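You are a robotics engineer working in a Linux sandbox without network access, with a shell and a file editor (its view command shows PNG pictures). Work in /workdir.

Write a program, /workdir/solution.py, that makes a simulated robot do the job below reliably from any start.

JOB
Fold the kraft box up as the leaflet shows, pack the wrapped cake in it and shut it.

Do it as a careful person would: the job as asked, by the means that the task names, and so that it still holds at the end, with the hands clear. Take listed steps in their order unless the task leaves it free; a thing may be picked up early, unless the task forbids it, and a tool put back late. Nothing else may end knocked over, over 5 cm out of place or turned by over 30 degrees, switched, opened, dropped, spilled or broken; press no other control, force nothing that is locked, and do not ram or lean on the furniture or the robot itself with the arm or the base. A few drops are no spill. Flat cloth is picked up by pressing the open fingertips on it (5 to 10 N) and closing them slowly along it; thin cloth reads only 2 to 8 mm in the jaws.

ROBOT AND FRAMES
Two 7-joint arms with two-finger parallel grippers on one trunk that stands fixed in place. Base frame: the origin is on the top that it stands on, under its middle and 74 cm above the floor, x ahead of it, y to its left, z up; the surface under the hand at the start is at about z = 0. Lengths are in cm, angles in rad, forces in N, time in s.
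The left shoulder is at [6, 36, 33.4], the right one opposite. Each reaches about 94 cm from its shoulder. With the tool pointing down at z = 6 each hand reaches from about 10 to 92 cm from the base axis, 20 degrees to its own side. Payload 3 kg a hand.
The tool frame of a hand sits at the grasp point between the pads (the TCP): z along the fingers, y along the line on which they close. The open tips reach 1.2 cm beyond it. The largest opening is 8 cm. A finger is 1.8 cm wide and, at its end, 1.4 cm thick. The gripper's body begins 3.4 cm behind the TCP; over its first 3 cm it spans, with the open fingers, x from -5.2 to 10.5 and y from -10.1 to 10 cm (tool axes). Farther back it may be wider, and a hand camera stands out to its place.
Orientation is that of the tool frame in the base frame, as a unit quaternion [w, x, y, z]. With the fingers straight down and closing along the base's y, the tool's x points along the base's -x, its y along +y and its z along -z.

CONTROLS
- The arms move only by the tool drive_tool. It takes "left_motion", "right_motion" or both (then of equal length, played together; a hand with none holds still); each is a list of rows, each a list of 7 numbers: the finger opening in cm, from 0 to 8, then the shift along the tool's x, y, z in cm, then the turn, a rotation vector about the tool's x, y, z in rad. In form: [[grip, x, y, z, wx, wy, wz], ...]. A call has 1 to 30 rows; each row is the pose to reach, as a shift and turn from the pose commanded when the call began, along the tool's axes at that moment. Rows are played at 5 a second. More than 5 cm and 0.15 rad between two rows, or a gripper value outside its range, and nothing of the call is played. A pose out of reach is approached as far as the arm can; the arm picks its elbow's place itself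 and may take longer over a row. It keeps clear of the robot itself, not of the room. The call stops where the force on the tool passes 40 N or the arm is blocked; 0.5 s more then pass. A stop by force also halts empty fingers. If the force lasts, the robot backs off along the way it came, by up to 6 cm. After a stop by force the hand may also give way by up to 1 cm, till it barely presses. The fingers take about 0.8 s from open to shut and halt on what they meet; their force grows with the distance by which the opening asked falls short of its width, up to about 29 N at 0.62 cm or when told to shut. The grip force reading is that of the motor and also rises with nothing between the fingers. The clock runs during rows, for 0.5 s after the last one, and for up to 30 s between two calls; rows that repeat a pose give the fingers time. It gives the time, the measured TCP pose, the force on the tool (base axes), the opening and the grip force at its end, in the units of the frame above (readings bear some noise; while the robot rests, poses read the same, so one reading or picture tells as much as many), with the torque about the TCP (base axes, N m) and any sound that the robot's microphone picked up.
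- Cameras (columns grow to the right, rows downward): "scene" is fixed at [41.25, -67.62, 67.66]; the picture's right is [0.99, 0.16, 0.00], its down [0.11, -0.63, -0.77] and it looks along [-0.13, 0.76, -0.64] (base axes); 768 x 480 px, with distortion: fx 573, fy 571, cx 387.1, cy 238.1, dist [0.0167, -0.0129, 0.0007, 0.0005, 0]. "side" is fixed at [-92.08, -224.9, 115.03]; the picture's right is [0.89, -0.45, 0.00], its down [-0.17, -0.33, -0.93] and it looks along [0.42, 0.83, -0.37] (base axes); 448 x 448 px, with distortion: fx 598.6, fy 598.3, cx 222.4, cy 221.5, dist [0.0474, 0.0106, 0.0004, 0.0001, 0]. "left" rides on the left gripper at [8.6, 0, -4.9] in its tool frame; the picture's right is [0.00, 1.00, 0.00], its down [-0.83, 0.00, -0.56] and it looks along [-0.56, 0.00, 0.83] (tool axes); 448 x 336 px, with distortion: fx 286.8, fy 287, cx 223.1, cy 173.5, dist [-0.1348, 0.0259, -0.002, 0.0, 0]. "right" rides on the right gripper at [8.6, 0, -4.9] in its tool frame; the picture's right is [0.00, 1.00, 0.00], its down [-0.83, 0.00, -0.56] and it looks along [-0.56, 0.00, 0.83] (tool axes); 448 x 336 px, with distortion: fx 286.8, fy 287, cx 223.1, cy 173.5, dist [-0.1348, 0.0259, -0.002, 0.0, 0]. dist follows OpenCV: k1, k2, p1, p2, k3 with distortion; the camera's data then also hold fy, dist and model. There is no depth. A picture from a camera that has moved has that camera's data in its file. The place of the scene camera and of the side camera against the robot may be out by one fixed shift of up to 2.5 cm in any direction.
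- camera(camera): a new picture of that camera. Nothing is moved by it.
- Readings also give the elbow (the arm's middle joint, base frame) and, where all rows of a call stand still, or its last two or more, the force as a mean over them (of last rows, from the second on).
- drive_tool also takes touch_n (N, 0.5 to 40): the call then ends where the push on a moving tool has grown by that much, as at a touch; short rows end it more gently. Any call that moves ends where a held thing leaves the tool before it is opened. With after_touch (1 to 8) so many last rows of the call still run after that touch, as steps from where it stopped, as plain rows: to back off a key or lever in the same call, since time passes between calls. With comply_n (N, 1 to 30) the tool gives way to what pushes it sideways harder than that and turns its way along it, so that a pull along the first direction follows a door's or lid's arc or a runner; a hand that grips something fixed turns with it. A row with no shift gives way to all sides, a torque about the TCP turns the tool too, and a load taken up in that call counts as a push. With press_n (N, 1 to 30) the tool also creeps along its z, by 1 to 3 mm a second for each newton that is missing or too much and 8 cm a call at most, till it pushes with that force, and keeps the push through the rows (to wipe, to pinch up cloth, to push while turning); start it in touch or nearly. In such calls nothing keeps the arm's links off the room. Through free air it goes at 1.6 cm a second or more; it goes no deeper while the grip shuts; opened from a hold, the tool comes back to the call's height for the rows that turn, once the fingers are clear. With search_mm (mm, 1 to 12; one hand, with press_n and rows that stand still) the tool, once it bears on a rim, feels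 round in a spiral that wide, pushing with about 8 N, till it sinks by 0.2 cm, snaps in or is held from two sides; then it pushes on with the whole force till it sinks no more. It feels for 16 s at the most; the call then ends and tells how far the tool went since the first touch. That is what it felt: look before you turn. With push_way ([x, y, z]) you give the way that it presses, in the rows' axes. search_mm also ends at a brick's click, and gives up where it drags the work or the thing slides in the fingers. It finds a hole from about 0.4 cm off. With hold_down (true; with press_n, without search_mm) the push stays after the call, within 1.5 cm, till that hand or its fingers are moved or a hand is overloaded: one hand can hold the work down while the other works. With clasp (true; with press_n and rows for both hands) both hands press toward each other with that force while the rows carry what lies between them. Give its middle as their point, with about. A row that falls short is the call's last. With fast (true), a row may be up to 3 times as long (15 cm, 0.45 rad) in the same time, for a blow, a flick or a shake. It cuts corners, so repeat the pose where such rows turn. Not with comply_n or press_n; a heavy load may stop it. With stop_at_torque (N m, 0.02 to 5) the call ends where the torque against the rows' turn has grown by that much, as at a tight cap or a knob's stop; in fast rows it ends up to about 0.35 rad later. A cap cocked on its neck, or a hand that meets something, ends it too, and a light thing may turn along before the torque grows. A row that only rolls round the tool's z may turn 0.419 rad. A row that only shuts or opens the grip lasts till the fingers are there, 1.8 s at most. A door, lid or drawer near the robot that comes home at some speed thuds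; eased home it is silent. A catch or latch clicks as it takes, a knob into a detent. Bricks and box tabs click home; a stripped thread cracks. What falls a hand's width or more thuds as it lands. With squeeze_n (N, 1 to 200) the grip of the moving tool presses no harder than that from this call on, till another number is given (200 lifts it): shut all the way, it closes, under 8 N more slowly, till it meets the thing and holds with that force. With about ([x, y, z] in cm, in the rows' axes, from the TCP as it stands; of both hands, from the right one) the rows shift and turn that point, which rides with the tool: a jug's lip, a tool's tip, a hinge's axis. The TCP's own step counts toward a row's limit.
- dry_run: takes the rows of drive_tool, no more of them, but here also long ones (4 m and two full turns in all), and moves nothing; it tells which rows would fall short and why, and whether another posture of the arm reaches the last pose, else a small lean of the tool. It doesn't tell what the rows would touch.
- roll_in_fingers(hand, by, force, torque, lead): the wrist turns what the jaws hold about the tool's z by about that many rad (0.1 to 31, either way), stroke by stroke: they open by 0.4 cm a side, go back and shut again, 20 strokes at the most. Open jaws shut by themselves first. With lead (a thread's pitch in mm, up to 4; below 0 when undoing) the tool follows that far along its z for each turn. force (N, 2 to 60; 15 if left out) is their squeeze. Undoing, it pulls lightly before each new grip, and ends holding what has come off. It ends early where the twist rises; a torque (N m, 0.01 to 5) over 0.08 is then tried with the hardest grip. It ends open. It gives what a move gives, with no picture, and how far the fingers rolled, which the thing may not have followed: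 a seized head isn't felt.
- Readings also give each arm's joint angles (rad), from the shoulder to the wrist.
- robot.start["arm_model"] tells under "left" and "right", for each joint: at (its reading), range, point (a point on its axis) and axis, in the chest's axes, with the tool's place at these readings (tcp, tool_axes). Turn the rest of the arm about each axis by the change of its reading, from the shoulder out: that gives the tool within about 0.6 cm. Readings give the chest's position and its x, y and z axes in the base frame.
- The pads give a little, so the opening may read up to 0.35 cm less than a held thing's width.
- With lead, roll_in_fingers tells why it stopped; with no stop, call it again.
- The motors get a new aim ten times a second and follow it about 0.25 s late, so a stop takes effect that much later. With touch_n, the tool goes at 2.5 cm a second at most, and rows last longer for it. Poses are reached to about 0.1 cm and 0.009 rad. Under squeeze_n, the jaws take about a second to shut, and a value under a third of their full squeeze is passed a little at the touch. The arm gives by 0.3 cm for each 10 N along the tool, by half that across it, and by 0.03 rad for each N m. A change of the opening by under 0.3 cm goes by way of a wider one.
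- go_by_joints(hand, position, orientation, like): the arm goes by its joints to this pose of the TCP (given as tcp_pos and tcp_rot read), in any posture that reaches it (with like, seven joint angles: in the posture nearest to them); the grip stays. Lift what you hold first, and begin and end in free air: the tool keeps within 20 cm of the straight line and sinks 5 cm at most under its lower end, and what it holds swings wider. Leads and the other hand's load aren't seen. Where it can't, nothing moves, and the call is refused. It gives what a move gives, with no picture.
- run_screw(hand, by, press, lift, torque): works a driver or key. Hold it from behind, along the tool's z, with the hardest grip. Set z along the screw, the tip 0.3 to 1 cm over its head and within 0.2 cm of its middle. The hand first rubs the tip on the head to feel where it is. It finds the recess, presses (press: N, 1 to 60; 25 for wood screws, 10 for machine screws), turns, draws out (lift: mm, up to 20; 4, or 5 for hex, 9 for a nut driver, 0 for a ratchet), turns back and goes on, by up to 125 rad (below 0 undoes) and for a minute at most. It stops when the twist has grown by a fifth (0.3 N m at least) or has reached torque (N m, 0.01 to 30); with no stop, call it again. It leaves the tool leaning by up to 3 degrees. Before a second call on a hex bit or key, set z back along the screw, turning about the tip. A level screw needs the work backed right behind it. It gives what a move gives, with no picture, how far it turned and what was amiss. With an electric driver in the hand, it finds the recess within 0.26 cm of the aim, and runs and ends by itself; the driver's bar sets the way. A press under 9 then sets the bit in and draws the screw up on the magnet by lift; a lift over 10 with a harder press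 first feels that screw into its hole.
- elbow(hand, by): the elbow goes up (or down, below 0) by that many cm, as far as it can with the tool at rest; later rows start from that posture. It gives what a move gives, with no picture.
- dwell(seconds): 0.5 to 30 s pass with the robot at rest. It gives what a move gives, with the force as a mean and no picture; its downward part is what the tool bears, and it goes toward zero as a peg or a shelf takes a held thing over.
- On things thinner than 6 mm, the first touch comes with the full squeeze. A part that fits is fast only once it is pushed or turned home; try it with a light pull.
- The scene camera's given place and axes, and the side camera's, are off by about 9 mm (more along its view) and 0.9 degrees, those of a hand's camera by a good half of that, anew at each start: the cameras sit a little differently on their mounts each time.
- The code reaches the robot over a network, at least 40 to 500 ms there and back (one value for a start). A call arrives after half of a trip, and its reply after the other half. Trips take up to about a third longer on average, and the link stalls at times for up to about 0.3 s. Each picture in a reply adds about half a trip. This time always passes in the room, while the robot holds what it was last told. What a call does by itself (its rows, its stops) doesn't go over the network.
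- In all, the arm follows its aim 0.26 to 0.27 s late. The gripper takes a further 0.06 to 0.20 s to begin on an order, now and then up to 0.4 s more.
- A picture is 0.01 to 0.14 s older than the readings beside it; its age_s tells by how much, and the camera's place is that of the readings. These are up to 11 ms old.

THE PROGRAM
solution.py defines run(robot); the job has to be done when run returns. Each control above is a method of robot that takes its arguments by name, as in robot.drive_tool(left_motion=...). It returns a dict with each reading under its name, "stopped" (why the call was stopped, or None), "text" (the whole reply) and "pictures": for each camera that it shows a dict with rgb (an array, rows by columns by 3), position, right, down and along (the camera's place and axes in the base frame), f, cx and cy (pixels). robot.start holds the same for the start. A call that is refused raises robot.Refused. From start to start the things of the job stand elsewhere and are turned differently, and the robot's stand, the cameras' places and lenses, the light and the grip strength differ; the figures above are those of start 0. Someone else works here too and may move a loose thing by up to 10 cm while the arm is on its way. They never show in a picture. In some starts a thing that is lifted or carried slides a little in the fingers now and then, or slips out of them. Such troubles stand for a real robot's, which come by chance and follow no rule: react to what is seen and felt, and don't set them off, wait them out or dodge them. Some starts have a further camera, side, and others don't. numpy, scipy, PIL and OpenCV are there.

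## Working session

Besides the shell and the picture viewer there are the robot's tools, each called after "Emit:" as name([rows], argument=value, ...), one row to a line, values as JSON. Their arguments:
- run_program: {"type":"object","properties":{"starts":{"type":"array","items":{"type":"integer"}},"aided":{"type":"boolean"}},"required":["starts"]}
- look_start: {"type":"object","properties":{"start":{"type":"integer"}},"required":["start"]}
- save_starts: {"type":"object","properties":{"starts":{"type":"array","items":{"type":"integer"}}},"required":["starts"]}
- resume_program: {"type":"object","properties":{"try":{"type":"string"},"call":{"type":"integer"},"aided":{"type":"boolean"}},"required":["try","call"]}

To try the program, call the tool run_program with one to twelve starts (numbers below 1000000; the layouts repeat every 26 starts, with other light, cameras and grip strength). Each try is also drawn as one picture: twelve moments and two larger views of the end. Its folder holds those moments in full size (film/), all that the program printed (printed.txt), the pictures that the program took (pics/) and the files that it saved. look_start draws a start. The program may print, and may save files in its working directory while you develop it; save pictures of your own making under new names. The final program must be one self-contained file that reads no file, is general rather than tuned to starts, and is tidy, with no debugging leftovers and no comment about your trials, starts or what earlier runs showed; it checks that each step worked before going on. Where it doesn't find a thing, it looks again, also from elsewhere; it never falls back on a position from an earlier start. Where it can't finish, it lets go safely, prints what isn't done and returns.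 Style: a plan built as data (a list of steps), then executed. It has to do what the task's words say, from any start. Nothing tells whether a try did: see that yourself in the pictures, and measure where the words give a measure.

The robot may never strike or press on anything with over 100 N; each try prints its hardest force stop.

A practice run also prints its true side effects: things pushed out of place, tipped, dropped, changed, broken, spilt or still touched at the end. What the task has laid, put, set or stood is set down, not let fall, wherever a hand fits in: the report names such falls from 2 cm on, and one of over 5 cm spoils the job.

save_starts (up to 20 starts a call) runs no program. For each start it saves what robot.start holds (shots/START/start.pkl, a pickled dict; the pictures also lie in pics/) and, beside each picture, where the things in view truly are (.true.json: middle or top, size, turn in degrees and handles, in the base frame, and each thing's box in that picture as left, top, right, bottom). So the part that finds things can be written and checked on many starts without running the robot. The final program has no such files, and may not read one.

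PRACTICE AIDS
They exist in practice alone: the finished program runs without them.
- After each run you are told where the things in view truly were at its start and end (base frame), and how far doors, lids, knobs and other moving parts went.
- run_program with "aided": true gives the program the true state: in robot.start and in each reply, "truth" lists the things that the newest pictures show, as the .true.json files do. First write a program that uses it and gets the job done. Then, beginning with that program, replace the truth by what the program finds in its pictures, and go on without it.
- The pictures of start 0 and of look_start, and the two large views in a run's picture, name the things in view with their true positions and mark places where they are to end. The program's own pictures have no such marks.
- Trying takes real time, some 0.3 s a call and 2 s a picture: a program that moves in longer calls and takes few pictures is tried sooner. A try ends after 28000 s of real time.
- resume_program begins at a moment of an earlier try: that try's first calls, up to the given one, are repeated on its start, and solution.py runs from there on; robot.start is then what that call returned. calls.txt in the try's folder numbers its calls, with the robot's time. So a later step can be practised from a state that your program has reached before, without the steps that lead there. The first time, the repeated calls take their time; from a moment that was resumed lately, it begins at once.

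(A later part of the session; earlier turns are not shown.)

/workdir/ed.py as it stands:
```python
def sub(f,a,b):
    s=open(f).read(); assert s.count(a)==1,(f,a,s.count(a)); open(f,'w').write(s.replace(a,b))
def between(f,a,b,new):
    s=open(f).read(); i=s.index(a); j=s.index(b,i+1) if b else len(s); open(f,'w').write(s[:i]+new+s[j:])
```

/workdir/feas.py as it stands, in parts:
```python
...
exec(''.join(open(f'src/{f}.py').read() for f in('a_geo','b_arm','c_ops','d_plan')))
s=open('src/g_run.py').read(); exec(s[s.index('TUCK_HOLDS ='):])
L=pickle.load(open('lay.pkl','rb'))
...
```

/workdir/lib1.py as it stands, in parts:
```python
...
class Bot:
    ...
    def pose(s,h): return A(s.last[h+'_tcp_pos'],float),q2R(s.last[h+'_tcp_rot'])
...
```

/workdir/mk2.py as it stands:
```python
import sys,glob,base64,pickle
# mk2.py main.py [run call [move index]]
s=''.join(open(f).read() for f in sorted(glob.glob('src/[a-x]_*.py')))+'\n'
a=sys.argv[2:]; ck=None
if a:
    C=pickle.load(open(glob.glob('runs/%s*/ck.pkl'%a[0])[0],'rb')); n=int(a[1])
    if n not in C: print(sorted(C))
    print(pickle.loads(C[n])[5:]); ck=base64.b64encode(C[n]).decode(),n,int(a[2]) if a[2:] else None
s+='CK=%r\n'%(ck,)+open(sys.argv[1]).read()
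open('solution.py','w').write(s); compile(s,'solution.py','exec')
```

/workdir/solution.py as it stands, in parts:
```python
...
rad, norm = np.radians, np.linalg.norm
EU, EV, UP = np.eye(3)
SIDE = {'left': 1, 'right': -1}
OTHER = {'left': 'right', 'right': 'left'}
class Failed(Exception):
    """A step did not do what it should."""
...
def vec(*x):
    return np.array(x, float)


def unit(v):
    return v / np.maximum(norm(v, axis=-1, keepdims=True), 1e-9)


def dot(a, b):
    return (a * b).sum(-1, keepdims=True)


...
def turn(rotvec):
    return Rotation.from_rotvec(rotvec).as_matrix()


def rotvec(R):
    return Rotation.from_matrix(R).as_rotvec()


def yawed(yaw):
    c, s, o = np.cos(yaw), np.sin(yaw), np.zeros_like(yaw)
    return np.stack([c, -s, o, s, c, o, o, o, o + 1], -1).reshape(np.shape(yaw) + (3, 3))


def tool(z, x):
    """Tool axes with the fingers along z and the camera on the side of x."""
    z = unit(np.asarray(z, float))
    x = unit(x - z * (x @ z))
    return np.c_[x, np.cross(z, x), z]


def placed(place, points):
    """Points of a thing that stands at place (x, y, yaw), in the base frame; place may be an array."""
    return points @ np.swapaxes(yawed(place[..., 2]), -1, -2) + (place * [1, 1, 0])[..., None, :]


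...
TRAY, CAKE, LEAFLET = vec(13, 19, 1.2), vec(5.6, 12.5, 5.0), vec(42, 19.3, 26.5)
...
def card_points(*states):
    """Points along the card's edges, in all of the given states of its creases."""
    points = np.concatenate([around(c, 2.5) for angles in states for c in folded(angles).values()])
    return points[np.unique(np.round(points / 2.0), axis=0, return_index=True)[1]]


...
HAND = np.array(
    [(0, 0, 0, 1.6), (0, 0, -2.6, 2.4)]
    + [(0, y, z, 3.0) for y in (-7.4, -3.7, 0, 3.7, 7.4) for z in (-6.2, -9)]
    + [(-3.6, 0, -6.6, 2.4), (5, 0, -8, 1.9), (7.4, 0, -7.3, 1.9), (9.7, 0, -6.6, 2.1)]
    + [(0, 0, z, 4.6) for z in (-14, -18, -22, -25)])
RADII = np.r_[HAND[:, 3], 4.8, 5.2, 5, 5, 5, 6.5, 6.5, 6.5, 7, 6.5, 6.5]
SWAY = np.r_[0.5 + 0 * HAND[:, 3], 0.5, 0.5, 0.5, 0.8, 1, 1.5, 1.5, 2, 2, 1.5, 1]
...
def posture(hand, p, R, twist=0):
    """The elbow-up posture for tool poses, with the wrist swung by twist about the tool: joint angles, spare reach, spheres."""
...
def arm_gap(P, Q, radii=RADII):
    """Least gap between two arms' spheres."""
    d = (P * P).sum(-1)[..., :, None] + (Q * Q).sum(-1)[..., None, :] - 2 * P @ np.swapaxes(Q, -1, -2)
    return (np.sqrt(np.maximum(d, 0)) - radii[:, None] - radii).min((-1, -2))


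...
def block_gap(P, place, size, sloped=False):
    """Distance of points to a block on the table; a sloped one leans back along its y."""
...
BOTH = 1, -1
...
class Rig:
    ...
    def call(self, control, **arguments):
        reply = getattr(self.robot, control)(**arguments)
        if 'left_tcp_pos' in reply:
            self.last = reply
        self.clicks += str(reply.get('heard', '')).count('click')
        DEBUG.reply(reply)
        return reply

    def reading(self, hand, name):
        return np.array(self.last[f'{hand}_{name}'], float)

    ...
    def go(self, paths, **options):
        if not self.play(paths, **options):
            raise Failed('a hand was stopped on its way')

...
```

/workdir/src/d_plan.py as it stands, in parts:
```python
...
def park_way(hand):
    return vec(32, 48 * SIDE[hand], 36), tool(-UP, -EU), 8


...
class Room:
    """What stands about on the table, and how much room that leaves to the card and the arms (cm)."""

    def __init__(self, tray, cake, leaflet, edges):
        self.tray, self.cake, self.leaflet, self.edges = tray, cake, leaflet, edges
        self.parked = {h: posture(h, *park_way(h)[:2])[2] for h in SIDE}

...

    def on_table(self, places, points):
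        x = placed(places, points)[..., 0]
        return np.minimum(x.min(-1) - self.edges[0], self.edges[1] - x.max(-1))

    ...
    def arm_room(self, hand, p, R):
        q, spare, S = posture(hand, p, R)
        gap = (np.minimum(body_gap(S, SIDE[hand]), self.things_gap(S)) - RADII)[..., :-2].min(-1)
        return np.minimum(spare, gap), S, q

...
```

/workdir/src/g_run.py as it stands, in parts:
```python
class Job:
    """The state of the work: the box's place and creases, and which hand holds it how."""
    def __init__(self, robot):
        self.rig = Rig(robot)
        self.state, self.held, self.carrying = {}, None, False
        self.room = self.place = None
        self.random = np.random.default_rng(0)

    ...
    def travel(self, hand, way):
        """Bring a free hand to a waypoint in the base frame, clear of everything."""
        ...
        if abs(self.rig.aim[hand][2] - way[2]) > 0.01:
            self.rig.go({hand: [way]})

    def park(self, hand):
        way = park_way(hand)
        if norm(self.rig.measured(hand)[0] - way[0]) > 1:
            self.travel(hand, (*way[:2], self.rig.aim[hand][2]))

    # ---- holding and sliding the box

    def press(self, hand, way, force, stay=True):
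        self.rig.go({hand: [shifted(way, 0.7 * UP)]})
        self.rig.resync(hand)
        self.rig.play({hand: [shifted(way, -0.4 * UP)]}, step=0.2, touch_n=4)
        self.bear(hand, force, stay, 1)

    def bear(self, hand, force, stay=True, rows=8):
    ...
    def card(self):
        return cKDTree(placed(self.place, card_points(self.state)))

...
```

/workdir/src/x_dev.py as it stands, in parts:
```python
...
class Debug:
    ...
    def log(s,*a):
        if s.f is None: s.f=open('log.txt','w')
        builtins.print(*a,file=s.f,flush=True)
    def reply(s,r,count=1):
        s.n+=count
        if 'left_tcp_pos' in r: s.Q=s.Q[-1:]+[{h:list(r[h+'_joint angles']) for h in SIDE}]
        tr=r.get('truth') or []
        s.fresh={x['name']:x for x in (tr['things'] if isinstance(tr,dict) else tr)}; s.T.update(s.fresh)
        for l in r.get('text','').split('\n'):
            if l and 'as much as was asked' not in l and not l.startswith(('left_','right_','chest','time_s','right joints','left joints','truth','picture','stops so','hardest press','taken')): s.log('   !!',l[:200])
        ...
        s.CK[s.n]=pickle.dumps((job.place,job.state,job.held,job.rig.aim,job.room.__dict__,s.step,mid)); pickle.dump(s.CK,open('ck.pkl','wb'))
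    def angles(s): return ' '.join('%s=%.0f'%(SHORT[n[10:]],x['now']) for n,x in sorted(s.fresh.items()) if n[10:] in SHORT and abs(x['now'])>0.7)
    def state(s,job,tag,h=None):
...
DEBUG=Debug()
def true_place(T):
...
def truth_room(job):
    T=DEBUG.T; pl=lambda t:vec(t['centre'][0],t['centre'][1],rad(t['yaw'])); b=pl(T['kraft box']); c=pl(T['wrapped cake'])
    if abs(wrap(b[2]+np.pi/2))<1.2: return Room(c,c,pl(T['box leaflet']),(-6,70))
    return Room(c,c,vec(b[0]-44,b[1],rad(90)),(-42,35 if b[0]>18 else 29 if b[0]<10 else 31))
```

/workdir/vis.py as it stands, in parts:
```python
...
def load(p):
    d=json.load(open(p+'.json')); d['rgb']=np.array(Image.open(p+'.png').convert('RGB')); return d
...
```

```bash
cd /workdir && cat > src/f_see.py <<'EOF'


# ---------------------------------------------------------------- pictures

LENS_AT, LENS = vec(8.6, 0, -4.9), np.c_[vec(0, 1, 0), vec(-0.829, 0, -0.559), vec(-0.559, 0, 0.829)]
BODY = np.array(
    [(x, 0, z, 5.6) for x in (0, -7) for z in (3, 8)] + [(-0.4 * (z - 8), 0, z, 3.2) for z in range(12, 90, 4)]
    + [(x, 36 * s, z, 9.8) for s in BOTH for x in (-1, 6) for z in (3, 9)]
    + [(6, 36 * s, z, 8.5) for s in BOTH for z in (17, 25, 33)])


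def hidden(eye, points, spheres):
    """Which points lie behind any of the spheres (x, y, z, radius) as seen from the eye."""
    rays, centres = points - eye, spheres[:, :3] - eye
    along = np.clip(unit(rays) @ centres.T, 0, norm(rays, axis=-1, keepdims=True))
    return (dot(centres, centres).T - 2 * along * (unit(rays) @ centres.T) + along ** 2 < spheres[:, 3] ** 2).any(-1)


def blockers(arms, hand):
    """The spheres of the robot that may come into the view of a hand's camera."""
    spheres = [np.c_[S, RADII][len(HAND) + 2 if name == hand else 0:] for name, S in arms.items()]
    return np.concatenate([BODY, *spheres])


def viewpoints(target, distances):
    """Tool poses that aim a hand's camera at a target from above."""
    for yaw, tilt, distance in product(range(0, 360, 20), (-20, 0, 17, 32), distances):
        R = yawed(rad(yaw)) @ tool(-UP, EU) @ turn(rad(tilt) * EV)
        yield target - R @ (LENS_AT + distance * LENS @ vec(0, -0.1, 1)), R


def in_sight(p, R, points, spheres):
    """Which points a hand's camera sees from a tool pose."""
    eye = p + R @ LENS_AT
    x, y, z = ((points - eye) @ R @ LENS).T
    return (abs(x) < 0.8 * z) & (y > -0.6 * z) & (y < 0.35 * z) & ~hidden(eye, points, spheres)
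EOF
python3 - <<'EOF'
from ed import *
between('src/d_plan.py','    def __init__(self, tray, cake','    def on_table','''    def __init__(self, tray=None, cake=None, leaflet=None, edges=None):
        self.tray, self.cake, self.leaflet, self.edges = tray, cake, leaflet, edges
        self.parked = {h: posture(h, *park_way(h)[:2])[2] for h in SIDE}

    def without_cake(self):
        return Room(self.tray, None, self.leaflet, self.edges)

    def things_gap(self, P):
        """Distance of points to the things and the wall; an unseen table may bear things as high as the leaflet."""
        if self.edges is None:
            return np.minimum(P[..., 2] - LEAFLET[2], 66 - P[..., 0])
        d = max(self.edges[1] - 4, 66) - P[..., 0]
        for place, size in ((self.tray, TRAY), (self.cake, CAKE), (self.leaflet, LEAFLET)):
            if place is not None:
                d = np.minimum(d, block_gap(P, place, size, sloped=size is LEAFLET))
        return d

''')
sub('src/g_run.py',"        self.room = self.place = None\n","        self.room, self.place = Room(), None\n")
sub('src/g_run.py',"        return cKDTree(placed(self.place, card_points(self.state)))","        return cKDTree(-99 * UP[None] if self.place is None else placed(self.place, card_points(self.state)))")
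sub('src/g_run.py',"    # ---- holding and sliding the box",'''    # ---- looking

    def arms(self):
        return {hand: self.rig.spheres(hand) for hand in SIDE}

    def best_view(self, hands, points, distances, others=()):
        """The hand and pose that show most of the points, from a new side and without a long way."""
        arms, card, options = self.arms(), self.card(), []
        p, R = map(np.array, zip(*viewpoints(points.mean(0), distances)))
        for hand in hands:
            room, S, q = self.room.arm_room(hand, p, R)
            room = np.minimum.reduce([room, arm_gap(S, arms[OTHER[hand]], RADII + SWAY), (card.query(S)[0] - RADII).min(-1) - 1])
            way = norm(q - self.rig.reading(hand, 'joint angles'), axis=1)
            for i in np.flatnonzero(room > 2):
                seen = in_sight(p[i], R[i], points, blockers({**arms, hand: S[i]}, hand)).mean()
                novel = min([norm(rotvec(R[i].T @ other)) for other in others], default=0)
                options.append((seen - 0.03 * way[i] + 0.25 * min(novel, 1.6), hand, i))
        if not options:
            raise Failed('there is no free place to look from')
        _, hand, i = max(options)
        return hand, (p[i], R[i], 8)

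    def snap(self, hand):
        picture = self.rig.call('camera', camera=hand)['pictures'][hand]
        DEBUG.view(self, hand, picture)

    def look(self, hands, points, distances=(28, 36), others=()):
        hand, way = self.best_view(hands, points, distances, others)
        self.travel(hand, way)
        self.snap(hand)
        return way[1]

    def survey(self):
        """Look over the whole table."""
        for hand in SIDE:
            p, R, _ = self.rig.aim[hand]
            self.rig.go({hand: [(vec(*p[:2], 38), R, 8)]})
        for hand in SIDE:
            self.park(hand)
        patch = np.array([(x, y, 0) for x in range(-20, 21, 8) for y in range(-20, 21, 8)])
        for hand, s in SIDE.items():
            for centre in ((50, 14 * s, 6), (14, 62 * s, 0), (18, 14 * s, 0), (-22, 14 * s, 6)):
                self.look([hand], patch + centre, (42, 52, 65))
            self.park(hand)

    # ---- holding and sliding the box''')
sub('src/x_dev.py',"    def angles(s)",'''    def view(s,job,hand,picture,tag=None):
        s.V.append(dict(n=s.n,step=s.step,tag=tag or s.tag,hand=hand,pic={k:(cv2.imencode('.png',v)[1] if k=='rgb' else v) for k,v in picture.items()},last={k:v for k,v in job.rig.last.items() if k.startswith(('left_','right_'))},fresh=dict(s.fresh),T=dict(s.T),place=job.place,state=dict(job.state),held=job.held))
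        with open('views.pkl','ab') as f: pickle.dump(s.V.pop(),f)
    def angles(s)''')
sub('src/x_dev.py',"s.Q=[]\n","s.Q=[]; s.V=[]; s.tag=''\n")
EOF
cat > t_s.py <<'EOF'
def run(robot):
    DEBUG.reply(robot.start,0); job=Job(robot); DEBUG.tag='survey'
    try:
        job.survey(); job.room=truth_room(job); job.place=true_place(DEBUG.T); DEBUG.tag='calib'
        pts=placed(job.place,card_points({}))
        for hand in SIDE:
            Rs=[]
            for d in ((34,42),(28,36),(22,28)): Rs.append(job.look([hand],pts,d,Rs))
            job.park(hand)
        DEBUG.tag='cake'
        pts=placed(job.room.cake,np.array([(u,v,5) for u in(-5,0,5) for v in(-8,0,8)]))
        job.look(SIDE,pts,(24,32))
    except Failed as e: DEBUG.log('FAILED',e)
EOF
python3 mk2.py t_s.py; cat > q10.py <<'EOF'
import pickle,time
exec(open('solution.py').read())
class Fake:
    class Refused(Exception): pass
    def __init__(s): s.start=pickle.load(open('shots/13/start.pkl','rb')); s.r=dict(s.start,stopped=None,text='')
    def go_by_joints(s,hand,position,orientation,like): s.r=dict(s.r,**{hand+'_tcp_pos':position,hand+'_tcp_rot':orientation,hand+'_joint angles':like}); print(hand,np.round(position),np.round(like,1)); return s.r
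    def drive_tool(s,**k): return s.r
    def camera(s,camera): print('snap'); return s.r
DEBUG.view=lambda *a:0
j=Job(Fake()); t=time.time(); j.survey(); print(time.time()-t)
EOF
python3 q10.py; cat log.txt
```

```text
left [32. 48. 36.] [-0.4 -0.9 -0.   2.7  0.   1.3 -0.4]
right [ 32. -48.  36.] [-0.4 -0.9  0.   2.7  0.   1.3 -0.4]
left [39. 33. 59.] [ 0.1 -0.6 -0.   2.  -0.   1.8 -1. ]
snap
left [22. 59. 56.] [-0.5 -0.7 -0.   2.1 -0.5  2.  -1. ]
snap
left [21. 19. 57.] [ 1.1 -0.9 -0.   2.2 -0.3  2.  -1.1]
snap
left [-17.  18.  63.] [ 2.5 -0.5  0.   1.7  0.   2.2  0. ]
snap
left [32. 48. 36.] [-0.4 -0.9 -0.   2.7  0.   1.3 -0.4]
right [ 39. -33.  59.] [ 0.1 -0.6 -0.   2.  -0.   1.8 -1. ]
snap
right [ 22. -59.  56.] [-0.5 -0.7 -0.   2.1 -0.5  2.  -1. ]
snap
right [ 21. -19.  57.] [ 1.1 -0.9 -0.   2.2 -0.3  2.  -1.1]
snap
right [-17. -18.  63.] [ 2.5 -0.5  0.   1.7  0.   2.2  0. ]
snap
right [ 32. -48.  36.] [-0.4 -0.9  0.   2.7  0.   1.3 -0.4]
0.885101318359375
   travel left stops 0 score 0.0
   travel right stops 0 score 3.6
   travel left stops 0 score 5.4
   travel left stops 0 score 15.3
   travel left stops 0 score 20.9
   travel left stops 0 score 4.6
   travel left stops 0 score 2.7
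   travel right stops 0 score 5.4
   travel right stops 0 score 15.3
   travel right stops 0 score 20.9
   travel right stops 0 score 4.6
   travel right stops 0 score 2.7
```

```bash
cd /workdir && python3 - <<'EOF'
from ed import *
sub('src/g_run.py',"for i in np.flatnonzero(room > 2):","for i in np.flatnonzero((room > 2) & (p[:, 0] > 4)):")
EOF
python3 mk2.py t_s.py; python3 q10.py | grep -v snap
```

```text
left [32. 48. 36.] [-0.4 -0.9 -0.   2.7  0.   1.3 -0.4]
right [ 32. -48.  36.] [-0.4 -0.9  0.   2.7  0.   1.3 -0.4]
left [39. 33. 59.] [ 0.1 -0.6 -0.   2.  -0.   1.8 -1. ]
left [22. 59. 56.] [-0.5 -0.7 -0.   2.1 -0.5  2.  -1. ]
left [21. 19. 57.] [ 1.1 -0.9 -0.   2.2 -0.3  2.  -1.1]
left [ 7. 14. 39.] [ 1.2 -1.1  0.   2.8  0.3  1.6 -1.9]
left [32. 48. 36.] [-0.4 -0.9 -0.   2.7  0.   1.3 -0.4]
right [ 39. -33.  59.] [ 0.1 -0.6 -0.   2.  -0.   1.8 -1. ]
right [ 22. -59.  56.] [-0.5 -0.7 -0.   2.1 -0.5  2.  -1. ]
right [ 21. -19.  57.] [ 1.1 -0.9 -0.   2.2 -0.3  2.  -1.1]
right [  7. -14.  39.] [ 1.2 -1.1  0.   2.8  0.3  1.6 -1.9]
right [ 32. -48.  36.] [-0.4 -0.9  0.   2.7  0.   1.3 -0.4]
0.6536703109741211
```

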